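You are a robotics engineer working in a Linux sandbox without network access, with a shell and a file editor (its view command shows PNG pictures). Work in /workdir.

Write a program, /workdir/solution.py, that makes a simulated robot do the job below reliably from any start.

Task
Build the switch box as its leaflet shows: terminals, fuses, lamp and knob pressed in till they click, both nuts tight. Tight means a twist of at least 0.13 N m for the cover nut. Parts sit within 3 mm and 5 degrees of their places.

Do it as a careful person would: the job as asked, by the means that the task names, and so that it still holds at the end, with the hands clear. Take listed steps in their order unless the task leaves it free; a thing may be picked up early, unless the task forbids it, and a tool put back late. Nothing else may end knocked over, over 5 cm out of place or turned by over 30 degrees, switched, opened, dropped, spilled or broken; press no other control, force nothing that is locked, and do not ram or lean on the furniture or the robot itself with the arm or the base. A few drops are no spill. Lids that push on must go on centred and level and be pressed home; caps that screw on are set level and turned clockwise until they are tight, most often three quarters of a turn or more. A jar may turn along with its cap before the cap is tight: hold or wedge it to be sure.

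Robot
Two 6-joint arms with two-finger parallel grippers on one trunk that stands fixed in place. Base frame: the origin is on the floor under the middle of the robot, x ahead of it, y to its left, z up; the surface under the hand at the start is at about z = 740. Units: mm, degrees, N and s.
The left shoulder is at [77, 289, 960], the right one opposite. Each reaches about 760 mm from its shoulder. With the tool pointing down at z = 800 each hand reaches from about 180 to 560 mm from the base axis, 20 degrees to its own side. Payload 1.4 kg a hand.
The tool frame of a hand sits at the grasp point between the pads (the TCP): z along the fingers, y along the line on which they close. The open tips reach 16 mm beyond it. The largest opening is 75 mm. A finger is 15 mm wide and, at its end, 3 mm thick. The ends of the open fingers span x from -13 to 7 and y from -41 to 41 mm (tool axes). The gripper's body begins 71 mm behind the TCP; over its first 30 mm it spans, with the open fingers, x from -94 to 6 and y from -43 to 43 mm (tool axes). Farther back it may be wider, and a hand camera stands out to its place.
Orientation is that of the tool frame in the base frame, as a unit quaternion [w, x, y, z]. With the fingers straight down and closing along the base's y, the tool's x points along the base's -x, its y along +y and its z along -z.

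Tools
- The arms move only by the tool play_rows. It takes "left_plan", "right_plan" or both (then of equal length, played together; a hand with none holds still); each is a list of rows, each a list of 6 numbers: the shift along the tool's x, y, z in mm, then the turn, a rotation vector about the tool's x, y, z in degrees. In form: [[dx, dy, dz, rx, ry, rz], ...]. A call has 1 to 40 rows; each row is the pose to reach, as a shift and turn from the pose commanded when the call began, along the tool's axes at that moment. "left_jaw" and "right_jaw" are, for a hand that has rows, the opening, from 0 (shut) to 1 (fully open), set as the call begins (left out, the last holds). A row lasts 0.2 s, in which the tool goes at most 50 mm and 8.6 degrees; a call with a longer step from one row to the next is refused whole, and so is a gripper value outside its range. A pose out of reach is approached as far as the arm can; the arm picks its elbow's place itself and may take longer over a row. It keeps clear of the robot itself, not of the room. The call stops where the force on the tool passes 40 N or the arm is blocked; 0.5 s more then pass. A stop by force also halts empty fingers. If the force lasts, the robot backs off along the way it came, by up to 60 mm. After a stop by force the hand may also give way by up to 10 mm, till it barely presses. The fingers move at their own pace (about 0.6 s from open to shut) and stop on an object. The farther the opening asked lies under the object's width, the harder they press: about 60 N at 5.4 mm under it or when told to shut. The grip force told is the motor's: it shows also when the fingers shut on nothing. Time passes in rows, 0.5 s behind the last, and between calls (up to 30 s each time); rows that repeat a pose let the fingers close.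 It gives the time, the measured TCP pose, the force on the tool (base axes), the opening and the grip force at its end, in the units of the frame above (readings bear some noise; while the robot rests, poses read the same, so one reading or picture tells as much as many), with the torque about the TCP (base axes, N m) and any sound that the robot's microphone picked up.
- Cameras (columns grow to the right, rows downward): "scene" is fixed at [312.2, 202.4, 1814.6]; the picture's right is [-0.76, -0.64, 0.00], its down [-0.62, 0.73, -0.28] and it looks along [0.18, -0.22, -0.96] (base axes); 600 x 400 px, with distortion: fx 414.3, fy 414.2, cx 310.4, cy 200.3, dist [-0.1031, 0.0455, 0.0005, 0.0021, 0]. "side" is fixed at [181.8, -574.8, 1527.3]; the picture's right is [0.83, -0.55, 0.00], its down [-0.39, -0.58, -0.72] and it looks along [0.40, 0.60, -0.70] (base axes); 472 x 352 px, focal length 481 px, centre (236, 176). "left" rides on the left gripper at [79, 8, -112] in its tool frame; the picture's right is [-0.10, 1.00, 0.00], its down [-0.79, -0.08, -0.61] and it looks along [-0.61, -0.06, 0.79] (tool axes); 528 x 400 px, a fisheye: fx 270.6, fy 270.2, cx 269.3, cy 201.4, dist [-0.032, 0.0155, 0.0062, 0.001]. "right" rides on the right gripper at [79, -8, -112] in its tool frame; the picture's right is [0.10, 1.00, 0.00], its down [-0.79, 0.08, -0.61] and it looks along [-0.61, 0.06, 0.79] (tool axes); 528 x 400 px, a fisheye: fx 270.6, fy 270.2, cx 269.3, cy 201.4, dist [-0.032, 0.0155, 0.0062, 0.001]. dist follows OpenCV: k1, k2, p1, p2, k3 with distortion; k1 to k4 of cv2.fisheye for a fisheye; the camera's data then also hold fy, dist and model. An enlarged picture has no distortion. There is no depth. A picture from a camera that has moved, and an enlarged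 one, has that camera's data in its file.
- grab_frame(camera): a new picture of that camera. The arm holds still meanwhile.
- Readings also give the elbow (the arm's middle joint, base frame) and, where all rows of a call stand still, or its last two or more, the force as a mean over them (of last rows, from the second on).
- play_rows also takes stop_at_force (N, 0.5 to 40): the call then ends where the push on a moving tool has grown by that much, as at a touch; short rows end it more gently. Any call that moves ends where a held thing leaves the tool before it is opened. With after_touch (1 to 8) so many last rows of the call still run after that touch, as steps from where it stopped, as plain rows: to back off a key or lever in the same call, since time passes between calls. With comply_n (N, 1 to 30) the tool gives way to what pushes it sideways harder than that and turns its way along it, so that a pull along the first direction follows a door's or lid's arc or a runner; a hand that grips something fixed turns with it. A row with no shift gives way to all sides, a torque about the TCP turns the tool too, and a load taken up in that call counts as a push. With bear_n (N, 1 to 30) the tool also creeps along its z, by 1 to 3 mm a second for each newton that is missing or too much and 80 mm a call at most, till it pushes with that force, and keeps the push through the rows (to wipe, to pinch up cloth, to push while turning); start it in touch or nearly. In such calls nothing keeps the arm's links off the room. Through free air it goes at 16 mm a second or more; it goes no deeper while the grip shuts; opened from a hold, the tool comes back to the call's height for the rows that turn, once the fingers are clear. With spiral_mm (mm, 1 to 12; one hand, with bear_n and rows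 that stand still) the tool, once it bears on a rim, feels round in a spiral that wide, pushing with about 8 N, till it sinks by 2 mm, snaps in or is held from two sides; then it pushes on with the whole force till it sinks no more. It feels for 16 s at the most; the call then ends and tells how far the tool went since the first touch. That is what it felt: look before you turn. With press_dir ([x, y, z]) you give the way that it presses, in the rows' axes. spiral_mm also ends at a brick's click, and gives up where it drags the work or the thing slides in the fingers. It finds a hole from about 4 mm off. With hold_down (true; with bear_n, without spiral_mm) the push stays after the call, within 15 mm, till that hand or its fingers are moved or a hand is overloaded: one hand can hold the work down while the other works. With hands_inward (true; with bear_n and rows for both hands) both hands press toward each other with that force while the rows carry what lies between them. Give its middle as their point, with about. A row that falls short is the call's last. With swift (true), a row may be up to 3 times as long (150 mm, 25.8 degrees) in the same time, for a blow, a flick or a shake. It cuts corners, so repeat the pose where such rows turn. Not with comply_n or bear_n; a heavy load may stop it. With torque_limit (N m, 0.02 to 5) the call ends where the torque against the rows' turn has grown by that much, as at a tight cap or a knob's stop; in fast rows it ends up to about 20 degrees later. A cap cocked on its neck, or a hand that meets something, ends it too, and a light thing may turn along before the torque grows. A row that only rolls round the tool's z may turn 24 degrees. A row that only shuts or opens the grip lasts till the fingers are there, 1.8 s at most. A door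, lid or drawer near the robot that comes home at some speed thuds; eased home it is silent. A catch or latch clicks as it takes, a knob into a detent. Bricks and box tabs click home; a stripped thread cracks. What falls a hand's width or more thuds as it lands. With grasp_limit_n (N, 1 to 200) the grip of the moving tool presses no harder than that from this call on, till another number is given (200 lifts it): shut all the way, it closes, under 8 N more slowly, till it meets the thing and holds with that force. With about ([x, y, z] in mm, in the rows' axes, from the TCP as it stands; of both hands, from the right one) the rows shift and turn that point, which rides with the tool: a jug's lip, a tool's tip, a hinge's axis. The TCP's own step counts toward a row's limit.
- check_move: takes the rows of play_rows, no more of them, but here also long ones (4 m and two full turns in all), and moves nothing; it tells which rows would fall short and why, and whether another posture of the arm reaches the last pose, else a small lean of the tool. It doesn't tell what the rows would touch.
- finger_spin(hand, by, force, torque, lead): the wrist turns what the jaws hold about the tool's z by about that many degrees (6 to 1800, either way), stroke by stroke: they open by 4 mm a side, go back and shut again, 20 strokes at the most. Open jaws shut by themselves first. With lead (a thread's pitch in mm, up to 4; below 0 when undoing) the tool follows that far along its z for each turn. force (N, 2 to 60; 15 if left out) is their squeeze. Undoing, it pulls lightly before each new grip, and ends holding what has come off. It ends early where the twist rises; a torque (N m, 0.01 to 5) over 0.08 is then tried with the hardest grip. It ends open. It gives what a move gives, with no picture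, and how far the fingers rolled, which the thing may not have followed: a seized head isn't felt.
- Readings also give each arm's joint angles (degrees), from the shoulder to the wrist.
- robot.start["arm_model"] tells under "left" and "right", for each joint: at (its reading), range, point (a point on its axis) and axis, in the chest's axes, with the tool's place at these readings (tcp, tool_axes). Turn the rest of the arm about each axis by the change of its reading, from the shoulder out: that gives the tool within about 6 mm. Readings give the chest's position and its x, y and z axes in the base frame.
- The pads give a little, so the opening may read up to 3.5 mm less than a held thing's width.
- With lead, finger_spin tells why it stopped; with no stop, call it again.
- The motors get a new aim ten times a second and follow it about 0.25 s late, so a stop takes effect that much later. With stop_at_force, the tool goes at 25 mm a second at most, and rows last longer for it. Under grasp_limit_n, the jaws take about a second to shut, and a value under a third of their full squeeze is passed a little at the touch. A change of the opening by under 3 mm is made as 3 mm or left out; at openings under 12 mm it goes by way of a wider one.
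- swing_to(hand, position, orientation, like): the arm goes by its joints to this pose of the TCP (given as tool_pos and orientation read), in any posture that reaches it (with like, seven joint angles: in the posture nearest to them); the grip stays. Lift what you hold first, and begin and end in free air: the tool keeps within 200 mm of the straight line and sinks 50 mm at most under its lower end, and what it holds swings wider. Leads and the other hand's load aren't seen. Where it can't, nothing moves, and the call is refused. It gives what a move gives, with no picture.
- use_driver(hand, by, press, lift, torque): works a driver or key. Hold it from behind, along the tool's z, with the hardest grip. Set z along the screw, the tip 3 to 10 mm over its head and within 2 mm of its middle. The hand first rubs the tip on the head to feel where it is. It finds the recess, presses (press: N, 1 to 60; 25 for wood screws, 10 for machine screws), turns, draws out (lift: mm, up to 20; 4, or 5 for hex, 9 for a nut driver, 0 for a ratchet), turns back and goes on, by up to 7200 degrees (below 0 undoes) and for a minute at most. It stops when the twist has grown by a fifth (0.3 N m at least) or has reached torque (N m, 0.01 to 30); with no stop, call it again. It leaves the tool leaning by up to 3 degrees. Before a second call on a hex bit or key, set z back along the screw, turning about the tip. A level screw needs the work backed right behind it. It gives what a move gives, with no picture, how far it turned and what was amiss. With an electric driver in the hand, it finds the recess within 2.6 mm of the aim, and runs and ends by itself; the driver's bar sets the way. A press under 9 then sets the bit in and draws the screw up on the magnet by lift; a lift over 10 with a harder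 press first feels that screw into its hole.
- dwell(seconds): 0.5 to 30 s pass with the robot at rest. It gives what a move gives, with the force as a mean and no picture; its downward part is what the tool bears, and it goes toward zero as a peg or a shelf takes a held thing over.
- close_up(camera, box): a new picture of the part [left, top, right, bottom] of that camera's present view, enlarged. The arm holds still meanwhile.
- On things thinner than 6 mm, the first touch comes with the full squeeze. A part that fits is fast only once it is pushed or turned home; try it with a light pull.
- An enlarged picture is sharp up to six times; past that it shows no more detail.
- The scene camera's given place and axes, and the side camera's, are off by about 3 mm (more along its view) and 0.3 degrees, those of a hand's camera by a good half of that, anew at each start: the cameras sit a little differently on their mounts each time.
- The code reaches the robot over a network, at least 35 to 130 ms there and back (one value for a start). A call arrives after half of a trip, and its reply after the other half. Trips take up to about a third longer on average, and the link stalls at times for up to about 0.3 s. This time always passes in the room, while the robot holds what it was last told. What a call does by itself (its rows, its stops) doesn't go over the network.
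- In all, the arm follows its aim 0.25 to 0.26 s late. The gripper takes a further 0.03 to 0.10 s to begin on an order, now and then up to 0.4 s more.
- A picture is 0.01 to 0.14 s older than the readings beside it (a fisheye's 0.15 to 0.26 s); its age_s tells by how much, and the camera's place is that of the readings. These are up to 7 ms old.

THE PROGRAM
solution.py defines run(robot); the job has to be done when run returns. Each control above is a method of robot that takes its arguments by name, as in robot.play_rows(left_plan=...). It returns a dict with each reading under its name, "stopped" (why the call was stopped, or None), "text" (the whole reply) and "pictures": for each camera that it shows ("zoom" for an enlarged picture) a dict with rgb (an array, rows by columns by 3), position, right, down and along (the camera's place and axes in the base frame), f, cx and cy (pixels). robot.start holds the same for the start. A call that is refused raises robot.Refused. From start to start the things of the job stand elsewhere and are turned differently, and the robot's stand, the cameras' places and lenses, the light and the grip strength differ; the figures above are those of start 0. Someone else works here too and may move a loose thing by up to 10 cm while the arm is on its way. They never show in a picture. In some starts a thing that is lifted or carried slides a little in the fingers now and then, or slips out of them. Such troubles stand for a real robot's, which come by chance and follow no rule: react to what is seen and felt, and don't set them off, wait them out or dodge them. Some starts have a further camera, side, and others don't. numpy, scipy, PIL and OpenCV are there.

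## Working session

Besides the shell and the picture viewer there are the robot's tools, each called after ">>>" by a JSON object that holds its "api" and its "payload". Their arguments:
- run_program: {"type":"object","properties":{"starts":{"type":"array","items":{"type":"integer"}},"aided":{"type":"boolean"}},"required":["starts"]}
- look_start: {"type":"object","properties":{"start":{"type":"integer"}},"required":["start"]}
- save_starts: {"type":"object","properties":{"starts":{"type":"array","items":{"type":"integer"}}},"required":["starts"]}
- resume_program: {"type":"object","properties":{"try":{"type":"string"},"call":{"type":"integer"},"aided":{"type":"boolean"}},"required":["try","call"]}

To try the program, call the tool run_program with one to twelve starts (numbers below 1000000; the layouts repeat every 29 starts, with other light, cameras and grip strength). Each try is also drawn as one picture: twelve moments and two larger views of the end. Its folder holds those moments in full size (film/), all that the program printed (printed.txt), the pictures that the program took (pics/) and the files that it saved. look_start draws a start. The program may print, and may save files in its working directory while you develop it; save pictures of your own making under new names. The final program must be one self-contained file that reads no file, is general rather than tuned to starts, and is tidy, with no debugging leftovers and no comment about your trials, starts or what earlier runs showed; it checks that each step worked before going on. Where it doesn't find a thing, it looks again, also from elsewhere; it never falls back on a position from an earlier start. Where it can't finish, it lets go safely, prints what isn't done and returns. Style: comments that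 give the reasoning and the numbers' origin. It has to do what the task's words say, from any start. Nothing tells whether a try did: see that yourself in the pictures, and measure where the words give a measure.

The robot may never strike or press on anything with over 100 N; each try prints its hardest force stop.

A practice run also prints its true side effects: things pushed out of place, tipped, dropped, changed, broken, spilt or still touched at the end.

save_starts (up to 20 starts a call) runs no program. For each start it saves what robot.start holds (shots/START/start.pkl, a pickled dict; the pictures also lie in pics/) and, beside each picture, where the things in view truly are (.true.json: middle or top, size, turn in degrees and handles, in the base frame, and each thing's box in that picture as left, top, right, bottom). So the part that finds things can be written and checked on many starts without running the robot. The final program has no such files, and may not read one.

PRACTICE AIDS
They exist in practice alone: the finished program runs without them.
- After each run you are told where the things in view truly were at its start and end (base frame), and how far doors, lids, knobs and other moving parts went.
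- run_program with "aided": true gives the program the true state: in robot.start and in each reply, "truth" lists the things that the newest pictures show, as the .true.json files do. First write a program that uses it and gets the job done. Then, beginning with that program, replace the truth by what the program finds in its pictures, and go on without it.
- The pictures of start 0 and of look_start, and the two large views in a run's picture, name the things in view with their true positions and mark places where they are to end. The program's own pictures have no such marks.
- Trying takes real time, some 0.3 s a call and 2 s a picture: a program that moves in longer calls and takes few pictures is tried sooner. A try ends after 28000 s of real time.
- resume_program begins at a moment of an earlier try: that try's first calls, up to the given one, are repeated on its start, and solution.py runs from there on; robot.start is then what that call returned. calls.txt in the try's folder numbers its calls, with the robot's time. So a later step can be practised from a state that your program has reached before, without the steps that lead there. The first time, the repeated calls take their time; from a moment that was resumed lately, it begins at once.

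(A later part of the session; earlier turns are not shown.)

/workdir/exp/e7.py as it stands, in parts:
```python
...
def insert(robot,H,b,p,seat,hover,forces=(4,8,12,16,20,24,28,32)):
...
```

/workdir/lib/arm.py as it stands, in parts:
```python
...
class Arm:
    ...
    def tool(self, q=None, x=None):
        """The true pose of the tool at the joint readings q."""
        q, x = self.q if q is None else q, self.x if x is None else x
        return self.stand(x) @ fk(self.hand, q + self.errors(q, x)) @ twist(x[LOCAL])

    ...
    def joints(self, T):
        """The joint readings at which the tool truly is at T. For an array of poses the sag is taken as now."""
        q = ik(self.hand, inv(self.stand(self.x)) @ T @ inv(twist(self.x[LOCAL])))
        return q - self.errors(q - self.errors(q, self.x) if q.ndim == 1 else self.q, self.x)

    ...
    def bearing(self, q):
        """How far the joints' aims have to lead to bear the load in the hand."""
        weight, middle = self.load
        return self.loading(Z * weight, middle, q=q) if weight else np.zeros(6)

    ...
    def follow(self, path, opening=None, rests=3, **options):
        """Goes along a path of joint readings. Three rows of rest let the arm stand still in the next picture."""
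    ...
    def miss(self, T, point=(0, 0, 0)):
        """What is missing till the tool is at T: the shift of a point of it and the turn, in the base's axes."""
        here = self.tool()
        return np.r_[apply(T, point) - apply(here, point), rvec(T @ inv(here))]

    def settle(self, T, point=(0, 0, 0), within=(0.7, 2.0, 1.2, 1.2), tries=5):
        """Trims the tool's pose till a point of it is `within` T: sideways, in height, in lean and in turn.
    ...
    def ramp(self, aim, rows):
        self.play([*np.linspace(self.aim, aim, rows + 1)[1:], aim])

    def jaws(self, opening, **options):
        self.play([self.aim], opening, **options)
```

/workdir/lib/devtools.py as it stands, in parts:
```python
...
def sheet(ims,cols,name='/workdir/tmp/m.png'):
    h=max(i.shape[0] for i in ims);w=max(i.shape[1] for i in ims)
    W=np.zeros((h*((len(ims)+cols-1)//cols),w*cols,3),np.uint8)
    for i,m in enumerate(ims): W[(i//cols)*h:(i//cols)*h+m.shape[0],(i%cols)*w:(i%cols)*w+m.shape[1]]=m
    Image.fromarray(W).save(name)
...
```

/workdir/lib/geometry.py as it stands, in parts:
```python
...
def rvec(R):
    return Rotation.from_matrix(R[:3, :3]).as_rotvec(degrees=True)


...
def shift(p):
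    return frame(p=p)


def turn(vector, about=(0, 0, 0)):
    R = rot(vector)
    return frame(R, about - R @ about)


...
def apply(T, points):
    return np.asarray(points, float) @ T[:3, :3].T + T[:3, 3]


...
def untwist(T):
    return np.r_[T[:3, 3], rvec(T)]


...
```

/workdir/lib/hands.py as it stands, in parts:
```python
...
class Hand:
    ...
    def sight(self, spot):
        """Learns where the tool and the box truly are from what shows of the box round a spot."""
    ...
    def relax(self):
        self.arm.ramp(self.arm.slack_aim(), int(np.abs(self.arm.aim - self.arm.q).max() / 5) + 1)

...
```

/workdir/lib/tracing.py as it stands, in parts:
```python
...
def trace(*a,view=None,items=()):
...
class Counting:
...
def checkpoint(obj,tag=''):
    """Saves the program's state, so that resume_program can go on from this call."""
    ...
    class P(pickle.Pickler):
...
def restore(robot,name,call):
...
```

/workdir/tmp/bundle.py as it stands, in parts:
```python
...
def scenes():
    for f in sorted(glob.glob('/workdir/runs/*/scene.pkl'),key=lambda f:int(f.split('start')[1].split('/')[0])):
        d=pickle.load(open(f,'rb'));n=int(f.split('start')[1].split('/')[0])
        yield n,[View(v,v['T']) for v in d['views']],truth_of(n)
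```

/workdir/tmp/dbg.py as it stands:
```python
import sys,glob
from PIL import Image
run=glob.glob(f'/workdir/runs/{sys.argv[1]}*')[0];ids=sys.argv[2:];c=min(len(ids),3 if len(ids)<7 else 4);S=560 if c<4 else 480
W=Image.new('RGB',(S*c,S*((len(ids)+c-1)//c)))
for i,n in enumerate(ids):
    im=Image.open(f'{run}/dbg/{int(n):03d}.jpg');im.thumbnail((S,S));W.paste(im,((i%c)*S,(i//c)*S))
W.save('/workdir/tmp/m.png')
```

```bash
cd /workdir && python3 tmp/dbg.py 022 65 67 68 && cat > exp/e13.py <<'E'
import sys;sys.path.insert(0,'/workdir/lib')
from devtools import *
from hands import *
from tracing import *
def nuttruth(r):
    t=r.truth if isinstance(r.truth,list) else r.truth['things']
    return [(x['centre'],x['yaw'],x['tilt']) for x in t if x['name'] in('cover nut','switch box') and x['centre'][2]>770]
def lags(a,sense):
    return a.aim-a.q-np.where(sense>0,a.lead[1],a.lead[0])-a.bearing(a.q)
def run(robot):
    b,H,h,seat,st,deg=restore(robot,'022_start5',222);a=h.arm;R=a.robot
    foot=apply(h.grip,(0,0,-7.3))
    mid=st-deg/2;hi,lo=mid+60,mid-60;y0=mid
    a.jaws(0,grasp_limit_n=15)
    for k in range(5):
        hgt=(inv(b.box)@a.tool()@h.grip)[2,3]-52.4
        def path(y0,y1,hg,step): return [a.joints(b.box@shift(Z*hg)@seat.T@turn(Z*y)@inv(h.grip)) for y in np.linspace(y0,y1,int(abs(y1-y0)/step)+2)[1:]]
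        a.load=(-4,foot);P=path(y0,lo,hgt,6);a.follow(P,rests=2);y0=hi
        trace('stroke',k,untwist(inv(b.box)@a.tool()@h.grip),lags(a,P[-1]-P[-2]),a.reply['left_wrist_torque'],a.force,a.sounds,a.opening,a.squeeze)
        a.load=(0,None);h.relax();a.jaws(21.4+9)
        trace('opened',untwist(inv(b.box)@a.tool()@h.grip))
        a.follow(path(lo,hi,hgt,12),swift=True)
        T=b.box@shift(Z*hgt)@seat.T@turn(Z*hi)@inv(h.grip);trace('back',a.miss(T,foot))
        b.doubt=2;h.sight((b.box@seat.T)[:3,3]);trace('  truth',nuttruth(R),a.miss(b.box@shift(Z*hgt)@seat.T@turn(Z*hi)@inv(h.grip),foot))
        a.jaws(0);trace('shut',a.opening,a.squeeze,a.miss(b.box@shift(Z*hgt)@seat.T@turn(Z*hi)@inv(h.grip),foot))
        checkpoint((b,H,h,seat,st,deg),'regripped')
E
cp exp/e13.py solution.py
```

```text
(no output)
```

View /workdir/tmp/m.png

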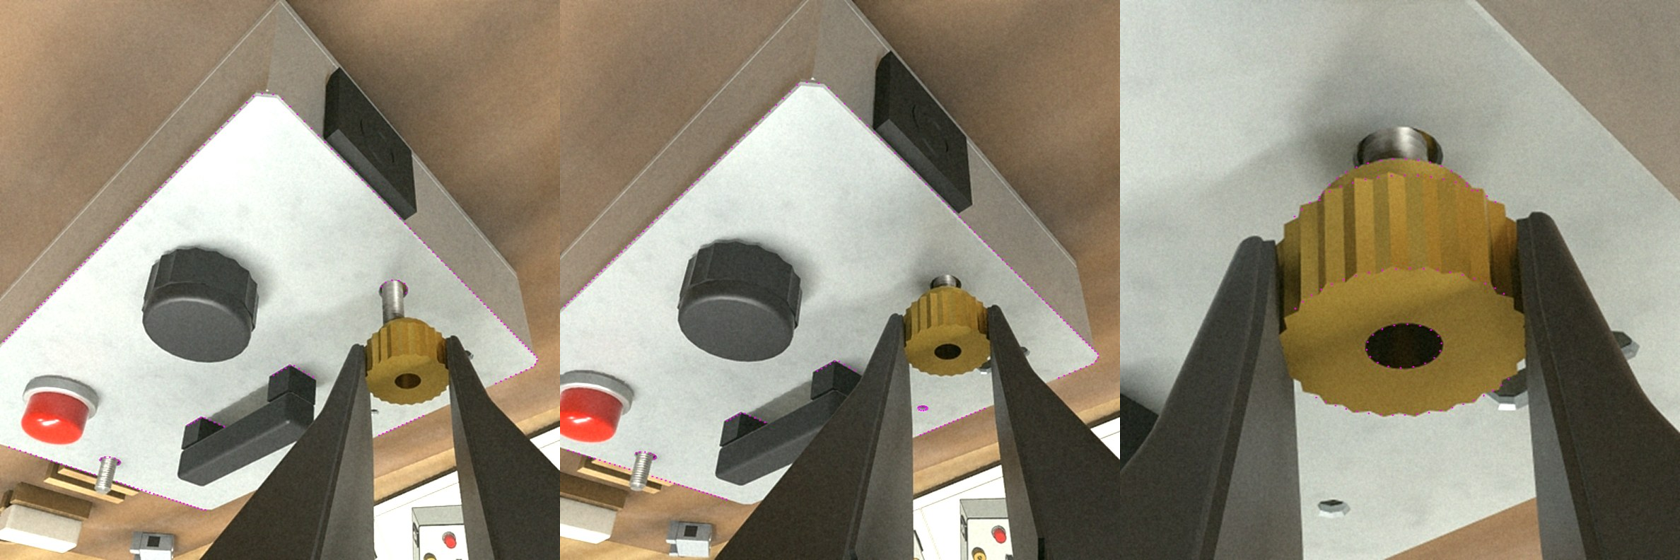

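>>> {"api": "resume_program", "payload": {"try": "022_start5", "call": 222, "aided": true}}

```text
start 5: the program ran to its end; ended at 404 s after 31 calls; force stops 0; side effects: sb nut0 is still touched; picture: runs/023_start5/film.png
truly, at the start (base frame, mm): cable grommet middle [409.0, -7.0, 765.0], turned -76.0 degrees; cable grommet middle [440.0, 126.0, 765.0], turned 72.0 degrees; cover panel middle [606.0, 195.0, 776.0], turned -90.0 degrees; grey terminal middle [647.0, -292.0, 759.0], turned 33.0 degrees; blue terminal middle [421.0, -270.0, 766.0], turned -90.0 degrees; green terminal middle [448.0, -197.0, 759.0], turned 89.0 degrees; fuse carrier middle [559.0, -173.0, 761.0], turned -89.0 degrees; cover nut middle [407.0, 285.0, 759.0], turned -71.0 degrees; fuse carrier middle [556.0, -265.0, 768.0], turned -90.0 degrees; cover nut middle [343.0, -273.0, 747.0], turned -23.0 degrees; pilot lamp middle [556.0, -325.0, 768.0], turned 90.0 degrees; fluted knob middle [479.0, -266.0, 760.0], turned 68.0 degrees; switch box middle [521.0, -30.0, 781.0], turned -90.0 degrees; assembly board middle [521.0, -30.0, 752.0], turned -90.0 degrees
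truly, at the end (base frame, mm): cable grommet middle [490.0, -118.0, 781.0], turned -90.0 degrees; cable grommet middle [489.0, 62.0, 781.0], turned 91.0 degrees; cover panel middle [519.0, -27.0, 806.0], turned -90.0 degrees; grey terminal middle [647.0, -292.0, 759.0], turned 33.0 degrees; blue terminal middle [421.0, -270.0, 766.0], turned -90.0 degrees; green terminal middle [448.0, -197.0, 759.0], turned 90.0 degrees; fuse carrier middle [559.0, -173.0, 761.0], turned -94.0 degrees; cover nut middle [519.0, 49.0, 808.0], turned 160.0 degrees; fuse carrier middle [556.0, -265.0, 768.0], turned -90.0 degrees; cover nut middle [343.0, -273.0, 747.0], turned -23.0 degrees; pilot lamp middle [484.0, -68.0, 797.0], turned -72.0 degrees; fluted knob middle [483.0, 12.0, 806.0], turned 155.0 degrees; switch box middle [519.0, -27.0, 781.0], turned -90.0 degrees; assembly board middle [521.0, -30.0, 752.0], turned -90.0 degrees; switch box leaflet middle [816.0, -63.0, 873.0], turned -85.0 degrees
```

```bash
cd /workdir && grep -v lead runs/023_start5/trace.txt | cut -c1-260
```

```text
[224 45s] stroke 0 [-0.09 75.09 57.28  0.48 -0.24 -2.98] [-0.07  0.01 -0.12  0.16 -0.42 -0.05] [-0.03, -0.08, 0.05] [-7.   2.5  4.1] [] 21.30 18.10 
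[226 50s] opened [ 0.19 74.9  58.51  0.43 -0.32 -2.98] 
[227 56s] back [-0.47 -2.11  1.53  0.08 -0.3  -0.25] 
[228 56s] learn left 4 154 0.96 9.42 [-0.84 -0.29 -2.18  0.1   0.15 -0.06]  #69
[228 56s] box [-1.64  1.76  0.    0.    0.    0.19] 
[228 56s]   truth [([519.0, 47.0, 809.0], -92.0, 0), ([520.0, -29.0, 781.0], -90.0, 0)] [-1.22 -2.42 -0.42  0.16 -0.17 -0.32] 
[229 60s] shut 21.30 11.60 [-2.54 -1.38 -0.67  0.32  0.1  -0.3 ] 
[229 60s] CKPT 229 regripped t= 354.10 
[230 76s] stroke 1 [ 0.26 73.   57.14  0.47 -0.54 -3.2 ] [ 0.11 -0.34  0.22  0.16 -0.38 -0.03] [0.01, -0.04, 0.04] [-7.1  3.3  4.4] [] 21.30 12.00 
[232 80s] opened [ 0.97 72.72 58.56  0.38 -0.67 -3.15] 
[233 86s] back [ 1.97 -2.61  0.4  -0.16 -0.67 -0.17] 
[234 87s] learn left 3 157 0.96 5.66 [-0.    0.11 -1.7   0.07  0.05  0.03]  #70
[234 87s] box [-1.57  1.79  0.    0.    0.    0.23] 
[234 87s]   truth [([519.0, 47.0, 809.0], 149.0, 0), ([520.0, -29.0, 781.0], -90.0, 0)] [ 1.93 -2.52 -1.11 -0.1  -0.62 -0.15] 
[235 90s] shut 21.30 14.40 [ 0.37 -0.67 -1.63  0.12 -0.28 -0.15] 
[235 90s] CKPT 235 regripped t= 366.30 
[236 107s] stroke 2 [ 0.07 75.67 58.98  0.55 -0.73 -3.19] [-0.09  0.37 -1.05  0.79 -0.6   0.2 ] [0.01, -0.04, 0.03] [-5.   2.3  3.2] [] 21.30 13.90 
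[238 111s] opened [ 0.25 75.67 60.01  0.52 -0.75 -3.14] 
[239 117s] back [ 1.69 -2.98  1.85 -0.24 -0.66 -0.38] 
[240 118s] learn left 3 157 0.94 3.76 [ 0.01  0.   -1.36  0.05  0.03  0.03]  #71
[240 118s] box [-1.53  1.74  0.    0.    0.    0.27] 
[240 118s]   truth [([519.0, 48.0, 809.0], 31.0, 0), ([519.0, -28.0, 781.0], -90.0, 0)] [ 1.66 -2.99  0.64 -0.18 -0.64 -0.35] 
[241 122s] shut 21.30 12.60 [-0.41 -1.45  0.39  0.11 -0.17 -0.41] 
[241 122s] CKPT 241 regripped t= 378.70 
[242 139s] stroke 3 [ 0.48 75.9  59.16  0.75 -0.53 -3.1 ] [-0.1  -0.14 -0.02  0.08 -0.71  0.13] [0.04, 0.02, 0.03] [-0.4 -0.5  4. ] [] 21.30 11.70 
[244 143s] opened [ 1.17 75.62 60.82  0.65 -0.68 -3.05] 
[245 149s] back [ 0.54 -2.32 -0.02 -0.1  -0.42 -0.25] 
[246 150s] learn left 3 168 0.95 2.81 [-0.26  0.37 -1.13  0.04  0.05  0.02]  #72
[246 150s] box [-1.71  2.03  0.    0.    0.    0.29] 
[246 150s]   truth [([519.0, 48.0, 808.0], -86.0, 0), ([519.0, -28.0, 781.0], -90.0, 0)] [ 0.26 -1.96 -1.04 -0.06 -0.38 -0.23] 
[247 154s] shut 20.90 14.00 [-0.69 -0.71 -1.09  0.11 -0.11 -0.26] 
[247 154s] CKPT 247 regripped t= 391.20 
[248 171s] stroke 4 [ 0.35 75.7  59.77  0.92 -0.6  -3.17] [-0.01 -0.16 -0.07  0.17 -0.69  0.13] [0.01, -0.04, -0.01] [-6.1  2.5  2.8] [] 20.90 12.40 
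[250 177s] opened [ 1.42 75.18 61.8   0.8  -0.83 -3.13] 
[251 184s] back [ 0.49 -3.03  0.89  0.18 -0.5  -0.27] 
[252 185s] learn left 4 166 0.96 2.84 [-0.08  0.6  -1.12  0.05  0.04  0.12]  #73
[252 185s] box [-1.75  2.52  0.    0.    0.    0.41] 
[252 185s]   truth [([519.0, 48.0, 808.0], 160.0, 0), ([519.0, -28.0, 781.0], -90.0, 0)] [ 0.25 -2.45 -0.11  0.22 -0.46 -0.15] 
[253 189s] shut 20.90 11.30 [-0.85 -0.52 -0.23  0.43 -0.11 -0.02] 
[253 189s] CKPT 253 regripped t= 404.00 
```

```bash
cd /workdir
cat > exp/e14.py <<'E'
import sys;sys.path.insert(0,'/workdir/lib')
from devtools import *
from hands import *
from tracing import *
def nuttruth(r):
    t=r.truth if isinstance(r.truth,list) else r.truth['things']
    return [(x['centre'],x['yaw'],x['tilt']) for x in t if x['name'] in('cover nut','switch box') and x['centre'][2]>770]
def lags(a,sense):
    return a.aim-a.q-np.where(sense>0,a.lead[1],a.lead[0])-a.bearing(a.q)
def run(robot):
    b,H,h,seat,st,deg=restore(robot,'023_start5',253);a=h.arm;R=a.robot
    foot=apply(h.grip,(0,0,-7.3))
    mid=st-deg/2;hi,lo=mid+60,mid-60
    for k in range(14):
        hgt=max(0,4.0-k/3)+1
        def path(y0,y1,hg,step):
            n=int(abs(y1-y0)/step)+2
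            s=np.linspace(0,1,n+1)[1:];s=0.5*s+0.5*(1-np.cos(np.pi*s))/2
            return [a.joints(b.box@shift(Z*hg)@seat.T@turn(Z*y)@inv(h.grip)) for y in y0+(y1-y0)*s]
        a.load=(-5,foot);P=path(hi,lo,hgt,12);a.follow([a.q]*4+P,0,rests=2,swift=True)
        trace('stroke',k,untwist(inv(b.box)@a.tool()@h.grip),lags(a,P[-1]-P[-2]),a.reply['left_wrist_torque'],a.force,a.sounds,a.opening,a.squeeze)
        a.load=(0,None)
        a.follow([a.q]*2+path(lo,hi,hgt,16),21.4+9,swift=True)
        T=b.box@shift(Z*hgt)@seat.T@turn(Z*hi)@inv(h.grip);trace('back',a.miss(T,foot))
        b.doubt=2;h.sight((b.box@seat.T)[:3,3]);trace('  truth',nuttruth(R),a.miss(b.box@shift(Z*hgt)@seat.T@turn(Z*hi)@inv(h.grip),foot))
        checkpoint((b,H,h,seat,st,deg),'regripped')
E
cp exp/e14.py solution.py
```

```text
(no output)
```

>>> {"api": "resume_program", "payload": {"try": "023_start5", "call": 253, "aided": true}}

```text
start 5: the program ran to its end; ended at 514 s after 42 calls; force stops 0; side effects: none; picture: runs/024_start5/film.png
truly, at the start (base frame, mm): cable grommet middle [409.0, -7.0, 765.0], turned -76.0 degrees; cable grommet middle [440.0, 126.0, 765.0], turned 72.0 degrees; cover panel middle [606.0, 195.0, 776.0], turned -90.0 degrees; grey terminal middle [647.0, -292.0, 759.0], turned 33.0 degrees; blue terminal middle [421.0, -270.0, 766.0], turned -90.0 degrees; green terminal middle [448.0, -197.0, 759.0], turned 89.0 degrees; fuse carrier middle [559.0, -173.0, 761.0], turned -89.0 degrees; cover nut middle [407.0, 285.0, 759.0], turned -71.0 degrees; fuse carrier middle [556.0, -265.0, 768.0], turned -90.0 degrees; cover nut middle [343.0, -273.0, 747.0], turned -23.0 degrees; pilot lamp middle [556.0, -325.0, 768.0],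 turned 90.0 degrees; fluted knob middle [479.0, -266.0, 760.0], turned 68.0 degrees; switch box middle [521.0, -30.0, 781.0], turned -90.0 degrees; assembly board middle [521.0, -30.0, 752.0], turned -90.0 degrees
truly, at the end (base frame, mm): cable grommet middle [490.0, -113.0, 781.0], turned -88.0 degrees; cable grommet middle [486.0, 67.0, 781.0], turned 92.0 degrees; cover panel middle [517.0, -23.0, 806.0], turned -88.0 degrees; grey terminal middle [647.0, -292.0, 759.0], turned 33.0 degrees; blue terminal middle [421.0, -270.0, 766.0], turned -90.0 degrees; green terminal middle [448.0, -197.0, 759.0], turned 90.0 degrees; fuse carrier middle [559.0, -173.0, 761.0], turned -93.0 degrees; cover nut middle [515.0, 54.0, 803.0], turned -38.0 degrees; fuse carrier middle [556.0, -265.0, 768.0], turned -90.0 degrees; cover nut middle [343.0, -273.0, 747.0], turned -23.0 degrees; pilot lamp middle [482.0, -64.0, 797.0], turned -70.0 degrees; fluted knob middle [481.0, 17.0, 806.0], turned 156.0 degrees; switch box middle [517.0, -22.0, 781.0], turned -88.0 degrees; assembly board middle [521.0, -30.0, 752.0], turned -90.0 degrees; switch box leaflet middle [816.0, -63.0, 873.0], turned -85.0 degrees; folded work shirt middle [489.0, 496.0, 769.0], turned -89.0 degrees
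```

```bash
cd /workdir && grep -v -e lead -e CKPT -e learn runs/024_start5/trace.txt | cut -c1-230
```

```text
[254 164s] stroke 0 [ 0.2  74.42 59.61  0.47 -0.3  -2.98] [-0.08 -0.2   0.99 -0.85 -0.3  -0.08] [-0.01, -0.05, 0.07] [-5.4  2.3  6.6] [] 20.90 12.30 
[255 173s] back [ 0.35 -3.55  1.47 -0.09 -0.64 -0.31] 
[256 174s] box [-1.93  2.66  0.    0.    0.    0.43] 
[256 174s]   truth [([519.0, 49.0, 808.0], 43.0, 0), ([519.0, -27.0, 781.0], -90.0, 0)] [ 0.1  -3.37  0.82 -0.06 -0.61 -0.3 ] 
[257 188s] stroke 1 [ 0.05 75.25 54.75  0.48 -0.43 -3.23] [-0.12 -0.15 -0.21  0.31 -0.21  0.22] [-0.01, 0.0, 0.07] [-7.5  2.3  4.8] [] 20.90 10.70 
[258 196s] back [-0.56 -3.92  1.38  0.02 -0.6  -0.31] 
[259 197s] box [-2.03  3.17  0.    0.    0.    0.47] 
[259 197s]   truth [([519.0, 49.0, 807.0], -74.0, 0), ([519.0, -27.0, 781.0], -90.0, 0)] [-0.76 -3.33  0.76  0.06 -0.58 -0.27] 
[260 209s] stroke 2 [-0.1  74.03 54.88  0.39 -0.55 -3.15] [ 0.   -0.01 -0.37  0.52 -0.22  0.01] [0.06, 0.09, 0.05] [-2.9  1.8  5.1] [] 20.90 14.50 
[261 218s] back [ 1.91 -4.52  0.41  0.07 -0.73 -0.26] 
[262 218s] box [-2.27  3.41  0.    0.    0.    0.51] 
[262 218s]   truth [([518.0, 50.0, 807.0], 166.0, 0), ([519.0, -26.0, 781.0], -89.0, 0)] [ 1.57 -4.23 -0.3   0.1  -0.7  -0.22] 
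[263 232s] stroke 3 [ 0.23 75.93 53.24  0.74 -0.33 -3.03] [-0.12 -0.37  0.08  0.13 -0.41  0.05] [0.01, -0.03, 0.05] [-2.3  1.4  4.5] [] 20.90 12.10 
[264 240s] back [-0.75 -3.14  0.79  0.03 -0.44 -0.39] 
[265 241s] box [-2.13  3.8   0.    0.    0.    0.7 ] 
[265 241s]   truth [([518.0, 50.0, 807.0], 47.0, 0), ([519.0, -26.0, 781.0], -89.0, 0)] [-0.86 -2.7   0.15  0.05 -0.43 -0.19] 
[266 253s] stroke 4 [-0.2  74.46 54.61  0.54 -0.42 -3.23] [-0.01 -0.16  0.05  0.09 -0.28  0.12] [-0.01, -0.05, 0.04] [-6.2  2.3  3.8] [] 20.90 13.90 
[267 261s] back [-0.39 -2.78  1.97  0.08 -0.38 -0.17] 
[268 262s] box [-2.01  4.25  0.    0.    0.    0.74] 
[268 262s]   truth [([518.0, 50.0, 806.0], -73.0, 0), ([519.0, -25.0, 781.0], -89.0, 0)] [-0.31 -2.27  1.51  0.11 -0.37 -0.13] 
[269 274s] stroke 5 [-0.49 74.84 52.89  0.53 -0.53 -3.3 ] [-0.02  0.02 -0.65  0.66 -0.31  0.2 ] [0.03, -0.02, 0.02] [-5.8  2.4  4.9] [] 20.90 11.90 
[270 282s] back [ 0.43 -2.81  0.84  0.07 -0.41 -0.14] 
[271 283s] box [-3.01  4.12  0.    0.    0.    0.89] 
[271 283s]   truth [([518.0, 51.0, 806.0], 167.0, 0), ([519.0, -25.0, 781.0], -89.0, 0)] [-0.91 -2.95  0.52  0.08 -0.39  0.  ] 
[272 295s] stroke 6 [ 1.29 75.77 53.52  0.63 -0.47 -3.16] [-0.17 -0.44  0.42 -0.04 -0.35  0.23] [0.03, -0.06, 0.01] [-4.6  1.   4.9] [] 20.90 14.40 
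[273 303s] back [-0.45 -3.1   1.68  0.06 -0.37 -0.37] 
[274 304s] box [-3.13  4.34  0.    0.    0.    1.07] 
[274 304s]   truth [([517.0, 51.0, 806.0], 46.0, 0), ([519.0, -25.0, 781.0], -89.0, 0)] [-0.84 -2.85  1.26  0.08 -0.35 -0.18] 
[275 317s] stroke 7 [ 0.85 75.89 52.79  0.65 -0.74 -3.01] [-0.11  0.04 -0.58  0.72 -0.51  0.03] [0.01, 0.02, 0.06] [-5.4  2.8  3.6] [] 20.90 11.40 
[276 326s] back [ 0.35 -2.91  0.62  0.15 -0.57 -0.06] 
[277 327s] box [-3.04  5.08  0.    0.    0.    1.16] 
[277 327s]   truth [([517.0, 52.0, 805.0], -73.0, 0), ([518.0, -24.0, 781.0], -89.0, 0)] [ 0.32 -2.08  0.39  0.17 -0.56  0.03] 
[278 339s] stroke 8 [ 0.85 76.57 50.86  0.61 -0.6  -2.94] [-0.21 -0.08 -0.74  0.92 -0.42  0.06] [0.06, 0.09, 0.06] [-4.6  1.6  3.9] [] 20.90 15.10 
[279 347s] back [-0.5  -2.61  0.62  0.14 -0.43 -0.23] 
[280 348s] box [-3.48  4.85  0.    0.    0.    1.19] 
[280 348s]   truth [([517.0, 52.0, 805.0], 168.0, 0), ([518.0, -24.0, 781.0], -89.0, 0)] [-1.04 -2.86  0.32  0.15 -0.4  -0.21] 
[281 360s] stroke 9 [ 1.11 76.27 52.39  0.71 -0.68 -3.23] [-0.16 -0.13 -0.2   0.37 -0.49  0.32] [0.02, -0.04, 0.1] [-6.   1.7  4.3] [] 20.90 12.10 
[282 369s] back [ 1.32 -2.73  1.17 -0.02 -0.56 -0.06] 
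[283 370s] box [-3.23  5.24  0.    0.    0.    1.26] 
[283 370s]   truth [([517.0, 52.0, 805.0], 48.0, 0), ([518.0, -24.0, 781.0], -89.0, 0)] [ 1.49 -2.29  0.86 -0.02 -0.53  0.02] 
[284 384s] stroke 10 [ 0.33 77.44 52.06  0.92 -0.63 -3.13] [-0.18  0.1  -0.59  0.44 -0.65  0.26] [0.01, -0.02, 0.06] [-5.8  3.3  4.3] [] 20.90 14.60 
[285 393s] back [ 0.65 -3.6   0.63  0.09 -0.59 -0.27] 
[286 393s] box [-3.45  5.35  0.    0.    0.    1.31] 
[286 393s]   truth [([517.0, 53.0, 804.0], -72.0, 0), ([518.0, -23.0, 781.0], -89.0, 0)] [ 0.32 -3.48  0.63  0.08 -0.58 -0.22] 
[287 406s] stroke 11 [ 0.65 76.91 52.05  0.88 -0.48 -3.1 ] [-0.17 -0.21  0.    0.07 -0.57  0.21] [0.01, -0.08, 0.07] [-6.   2.3  4.6] [] 20.90 13.50 
[288 413s] back [ 2.71 -4.92  2.05 -0.37 -0.82 -0.27] 
[289 414s] box [-3.43  5.8   0.    0.    0.    1.52] 
[289 414s]   truth [([516.0, 53.0, 804.0], 167.0, 0), ([518.0, -23.0, 781.0], -89.0, 0)] [ 2.44 -4.42  1.92 -0.37 -0.81 -0.05] 
[290 429s] stroke 12 [ 0.22 78.08 50.37  0.96 -0.25 -2.9 ] [-0.28 -0.29 -0.12  0.09 -0.55  0.12] [0.02, 0.04, 0.08] [-6.   2.6  4.4] [] 21.30 12.20 
[291 437s] back [ 0.27 -3.31  1.61 -0.09 -0.53 -0.17] 
[292 438s] box [-3.94  6.44  0.    0.    0.    1.57] 
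[292 438s]   truth [([516.0, 54.0, 804.0], 47.0, 0), ([518.0, -22.0, 781.0], -88.0, 0)] [-0.38 -2.59  1.44 -0.07 -0.52 -0.12] 
[293 451s] stroke 13 [ 0.79 74.92 50.47  0.39 -0.56 -2.75] [-0.11 -0.12 -0.62  0.94 -0.28 -0.28] [-0.01, -0.06, 0.17] [-5.   2.   4.3] [] 21.30 15.50 
[294 459s] back [ 0.73 -3.4   1.38 -0.16 -0.48 -0.11] 
[295 460s] box [-3.95  6.54  0.    0.    0.    1.7 ] 
[295 460s]   truth [([515.0, 54.0, 803.0], -38.0, 0), ([517.0, -22.0, 781.0], -88.0, 0)] [ 0.53 -3.29  1.05 -0.16 -0.46  0.02] 
```

```bash
cd /workdir && cat > exp/e15.py <<'E'
import sys;sys.path.insert(0,'/workdir/lib')
from devtools import *
from hands import *
from tracing import *
def nuttruth(r):
    t=r.truth if isinstance(r.truth,list) else r.truth['things']
    return [(x['centre'],x['yaw'],x['tilt']) for x in t if x['name'] in('cover nut','switch box') and x['centre'][2]>770]
def lags(a,sense):
    return a.aim-a.q-np.where(sense>0,a.lead[1],a.lead[0])-a.bearing(a.q)
def run(robot):
    b,H,h,seat,st,deg=restore(robot,'024_start5',295);a=h.arm;R=a.robot
    foot=apply(h.grip,(0,0,-7.3))
    mid=st-deg/2
    def pose(y,hg=0): return b.box@shift(Z*hg)@seat.T@turn(Z*y)@inv(h.grip)
    for limit,steps in ((15,6),(30,8),(200,14)):
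        a.load=(0,None)
        y=mid+25
        a.go(pose(y),60,21.4+9);a.settle(pose(y),foot,(1,1.5,2,3),3)
        a.jaws(0,grasp_limit_n=limit);trace('LIMIT',limit,a.opening,a.squeeze,a.reply['left_wrist_torque'])
        q0=a.q.copy();T0=a.tool()
        a.load=(-10,foot)
        for k in range(steps):
            T=turn(-Z*2*(k+1),apply(T0,foot))@T0;Tb=turn(-Z*2*k,apply(T0,foot))@T0
            q=a.joints(T);dq=q-a.joints(Tb)
            aim=q+np.where(dq>0,a.lead[1],a.lead[0])*(np.abs(dq)>0.08)+a.bearing(q)
            a.ramp(aim,2)
            trace('step',k,'turned',rvec(a.tool()@inv(T0)),'lag',lags(a,dq),a.reply['left_wrist_torque'],a.force,a.sounds,a.squeeze)
        a.load=(0,None);h.relax();a.jaws(21.4+9)
        b.doubt=3;h.sight((b.box@seat.T)[:3,3]);trace('  truth',nuttruth(R))
E
cp exp/e15.py solution.py
```

```text
(no output)
```

>>> {"api": "resume_program", "payload": {"try": "024_start5", "call": 295, "aided": true}}

```text
start 5: the program ran to its end; ended at 577 s after 49 calls; force stops 0; side effects: none; picture: runs/025_start5/film.png
truly, at the start (base frame, mm): cable grommet middle [409.0, -7.0, 765.0], turned -76.0 degrees; cable grommet middle [440.0, 126.0, 765.0], turned 72.0 degrees; cover panel middle [606.0, 195.0, 776.0], turned -90.0 degrees; grey terminal middle [647.0, -292.0, 759.0], turned 33.0 degrees; blue terminal middle [421.0, -270.0, 766.0], turned -90.0 degrees; green terminal middle [448.0, -197.0, 759.0], turned 89.0 degrees; fuse carrier middle [559.0, -173.0, 761.0], turned -89.0 degrees; cover nut middle [407.0, 285.0, 759.0], turned -71.0 degrees; fuse carrier middle [556.0, -265.0, 768.0], turned -90.0 degrees; cover nut middle [343.0, -273.0, 747.0], turned -23.0 degrees; pilot lamp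 middle [556.0, -325.0, 768.0], turned 90.0 degrees; fluted knob middle [479.0, -266.0, 760.0], turned 68.0 degrees; switch box middle [521.0, -30.0, 781.0], turned -90.0 degrees; assembly board middle [521.0, -30.0, 752.0], turned -90.0 degrees
truly, at the end (base frame, mm): cable grommet middle [489.0, -114.0, 781.0], turned -88.0 degrees; cable grommet middle [485.0, 66.0, 781.0], turned 92.0 degrees; cover panel middle [517.0, -24.0, 806.0], turned -88.0 degrees; grey terminal middle [647.0, -292.0, 759.0], turned 33.0 degrees; blue terminal middle [421.0, -270.0, 766.0], turned -90.0 degrees; green terminal middle [448.0, -197.0, 759.0], turned 90.0 degrees; fuse carrier middle [559.0, -173.0, 761.0], turned -93.0 degrees; cover nut middle [515.0, 53.0, 803.0], turned -48.0 degrees; fuse carrier middle [556.0, -265.0, 768.0], turned -90.0 degrees; cover nut middle [343.0, -273.0, 747.0], turned -23.0 degrees; pilot lamp middle [482.0, -65.0, 797.0], turned -70.0 degrees; fluted knob middle [480.0, 16.0, 806.0], turned 156.0 degrees; switch box middle [517.0, -23.0, 781.0], turned -88.0 degrees; assembly board middle [521.0, -30.0, 752.0], turned -90.0 degrees; switch box leaflet middle [816.0, -63.0, 873.0], turned -85.0 degrees; folded work shirt middle [489.0, 496.0, 769.0], turned -89.0 degrees
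```

```bash
cd /workdir && grep -v -e lead -e CKPT -e learn -e settle runs/025_start5/trace.txt | cut -c1-230
```

```text
[299 293s] LIMIT 15 21.70 14.00 [0.0, -0.06, 0.03] 
[300 295s] step 0 turned [ 0.18 -0.22 -1.47] lag [-0.17  0.05 -0.85  0.78 -0.08 -0.48] [-0.02, -0.05, 0.09] [ 1.3 -1.4  6.5] [] 14.40 
[301 298s] step 1 turned [ 0.16  0.01 -3.28] lag [-0.23 -0.16 -0.34  0.35 -0.37 -0.77] [-0.02, -0.01, 0.05] [ 2.4 -1.9  6.8] [] 14.50 
[302 301s] step 2 turned [ 0.18 -0.08 -5.77] lag [-0.19 -0.12 -0.66  0.77 -0.25 -0.25] [0.02, -0.04, 0.05] [ 4.6 -2.9  7.7] [] 13.30 
[303 303s] step 3 turned [-0.08  0.24 -7.47] lag [-0.05 -0.31 -0.35  0.48 -0.02 -0.51] [0.06, -0.02, 0.09] [ 3.5 -3.2  7. ] [] 13.40 
[304 306s] step 4 turned [-0.14  0.21 -9.09] lag [-0.04 -0.24 -0.53  0.61 -0.11 -0.88] [-0.03, 0.02, 0.13] [ 2.6 -2.1  6.4] [] 13.00 
[305 309s] step 5 turned [ -0.38   0.2  -11.02] lag [-0.12 -0.2  -0.65  0.76  0.05 -0.94] [-0.06, 0.01, 0.16] [ 3.1 -2.   6.8] [] 12.50 
[308 315s] box [-5.03  5.84  0.    0.    0.    1.53] 
[308 315s]   truth [([515.0, 54.0, 803.0], -38.0, 0), ([517.0, -22.0, 781.0], -88.0, 0)] 
[312 320s] LIMIT 30 20.90 25.70 [0.13, 0.03, 0.0] 
[313 322s] step 0 turned [ 0.05 -0.28 -0.94] lag [-0.04  0.39 -1.36  1.09 -0.27 -0.77] [0.12, 0.0, 0.22] [ 2.  -2.6  7.1] [] 25.80 
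[314 325s] step 1 turned [ 0.34 -0.36 -3.26] lag [ 0.03  0.22 -1.11  0.96 -0.6  -0.59] [0.08, 0.0, 0.17] [ 3.8 -4.   8.9] [] 25.20 
[315 329s] step 2 turned [ 0.36 -0.13 -5.37] lag [-0.01  0.14 -0.91  0.73 -0.49 -0.47] [0.15, -0.06, 0.17] [ 2.4 -1.9  7. ] [] 29.30 
[316 332s] step 3 turned [ 0.38  0.08 -7.13] lag [ 0.    1.54 -0.85  0.65 -0.52 -0.73] [0.09, -0.04, 0.18] [-1.3 -0.3  7.8] [] 29.60 
[317 334s] step 4 turned [ 0.38  0.14 -9.06] lag [-0.    1.5  -0.72  0.56 -0.52 -0.79] [0.06, 0.02, 0.19] [-1.8 -0.5  8.6] [] 28.60 
[318 337s] step 5 turned [  0.24   0.01 -11.11] lag [-0.02  1.47 -0.62  0.63 -0.44 -0.75] [0.02, 0.0, 0.15] [ 2.3 -1.7 11.3] [] 28.60 
[319 340s] step 6 turned [  0.12   0.1  -12.92] lag [-0.1   1.42 -1.05  0.59 -0.37 -0.9 ] [0.03, -0.02, 0.2] [-2.  -0.1  7.5] [] 28.10 
[320 344s] step 7 turned [  0.1    0.19 -14.75] lag [-0.11  1.32 -0.85  0.44 -0.39 -1.06] [0.04, -0.01, 0.21] [-2.8  1.2  9. ] [] 28.20 
[323 349s] box [-4.85  5.46  0.    0.    0.    1.35] 
[323 349s]   truth [([515.0, 53.0, 803.0], -38.0, 0), ([517.0, -23.0, 781.0], -88.0, 0)] 
[327 354s] LIMIT 200 20.50 59.80 [0.15, -0.07, -0.06] 
[328 358s] step 0 turned [ 0.03 -0.12 -0.55] lag [-0.09  0.28 -1.09  0.85 -0.44 -1.27] [0.13, -0.06, 0.25] [ 3.5 -3.5  7.8] [] 59.90 
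[329 361s] step 1 turned [ 0.12 -0.03 -2.4 ] lag [ 0.07  0.1  -0.76  0.49 -0.64 -1.64] [0.06, -0.04, 0.31] [ 0.8 -1.3  6.6] [] 60.00 
[330 365s] step 2 turned [ 0.15  0.09 -4.39] lag [ 0.13 -0.   -0.55  0.32 -0.62 -1.61] [0.13, -0.07, 0.37] [ 1.3 -2.3  6.8] [] 60.00 
[331 369s] step 3 turned [ 0.1   0.1  -5.92] lag [ 0.13 -0.05 -0.46  0.26 -0.74 -2.07] [0.15, 0.0, 0.36] [ 2.6 -4.2  7.9] [] 60.50 
[332 373s] step 4 turned [-0.01  0.23 -7.78] lag [ 0.12  1.41 -0.46  0.33 -0.67 -2.23] [0.2, -0.03, 0.42] [-0.1 -1.4 11.4] [] 60.00 
[333 376s] step 5 turned [ 0.1   0.21 -9.79] lag [ 0.13  1.35 -0.32  0.26 -0.76 -2.19] [0.09, 0.02, 0.38] [ 1.7 -3.1 12. ] [] 60.20 
[334 380s] step 6 turned [  0.17   0.09 -12.1 ] lag [ 0.13  1.43 -0.52  0.49 -0.75 -1.86] [0.04, 0.03, 0.36] [ 2.6 -3.3 11.2] [] 60.00 
[335 384s] step 7 turned [  0.05   0.19 -14.15] lag [ 0.07  1.4  -1.    0.5  -0.61 -1.81] [0.1, 0.02, 0.35] [-1.4  0.   8.2] [] 60.20 
[336 388s] step 8 turned [  0.25   0.13 -16.48] lag [ 0.12  1.39 -0.97  0.84 -0.68 -1.48] [0.01, 0.01, 0.3] [-1.4 -1.1  8. ] [] 60.30 
[337 392s] step 9 turned [  0.08   0.12 -18.69] lag [ 0.01  1.41 -0.95  0.88 -0.46 -1.22] [0.15, -0.02, 0.24] [ 1.7 -1.8  7.9] [] 59.80 
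[338 396s] step 10 turned [  0.09   0.02 -21.04] lag [ 0.   -1.27  0.19  0.97 -0.38 -0.88] [0.07, 0.0, 0.22] [ 1.6 -2.6  8.6] [] 60.00 
[339 400s] step 11 turned [  0.06   0.07 -22.56] lag [-0.   -1.25  0.12  0.21 -0.5  -1.33] [0.05, 0.02, 0.28] [-1.4  0.3  6.8] [] 59.80 
[340 404s] step 12 turned [  0.06   0.04 -24.31] lag [ 0.03 -1.23  0.07  0.29 -0.6  -1.59] [0.02, 0.03, 0.32] [-2.6  0.8  7.5] [] 60.20 
[341 409s] step 13 turned [  0.06  -0.01 -25.95] lag [ 0.05 -1.17 -0.69  0.83 -0.73 -1.94] [0.06, -0.05, 0.35] [-3.1  0.7  6.8] [] 59.70 
[344 416s] box [-4.42  6.19  0.    0.    0.    1.64] 
[344 416s]   truth [([515.0, 53.0, 803.0], -48.0, 0), ([517.0, -23.0, 781.0], -88.0, 0)] 
```

```bash
cd /workdir
ls runs/01[7-9]* runs/020* -d | tr '\n' ' '; python3 - <<'E'
import sys;sys.path.insert(0,'/workdir/tmp')
from bundle import *
ims=[]
for n,(c,f),th in scenes():
    if n in (1,3,10,17):
        print(n,f.rgb.shape,c.rgb.shape);ims.append(cv2.resize(f.rgb,None,fx=0.6,fy=0.6,interpolation=cv2.INTER_AREA))
sheet(ims,2)
E
```

```text
runs/017_start0 runs/017_start29 runs/018_start1 runs/018_start10 runs/018_start11 runs/018_start12 runs/018_start2 runs/018_start3 runs/018_start34 runs/018_start35 runs/018_start4 runs/018_start7 runs/018_start8 runs/018_start9 runs/019_start13 runs/019_start14 runs/019_start15 runs/019_start16 runs/019_start17 runs/019_start18 runs/019_start19 runs/019_start20 runs/019_start21 runs/019_start22 runs/019_start23 runs/019_start24 runs/020_start25 runs/020_start26 runs/020_start27 runs/020_start28 runs/020_start33 1 (840, 1570, 3) (390, 630, 3)
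3 (840, 1570, 3) (390, 630, 3)
10 (840, 1570, 3) (390, 630, 3)
17 (840, 1570, 3) (390, 630, 3)
```

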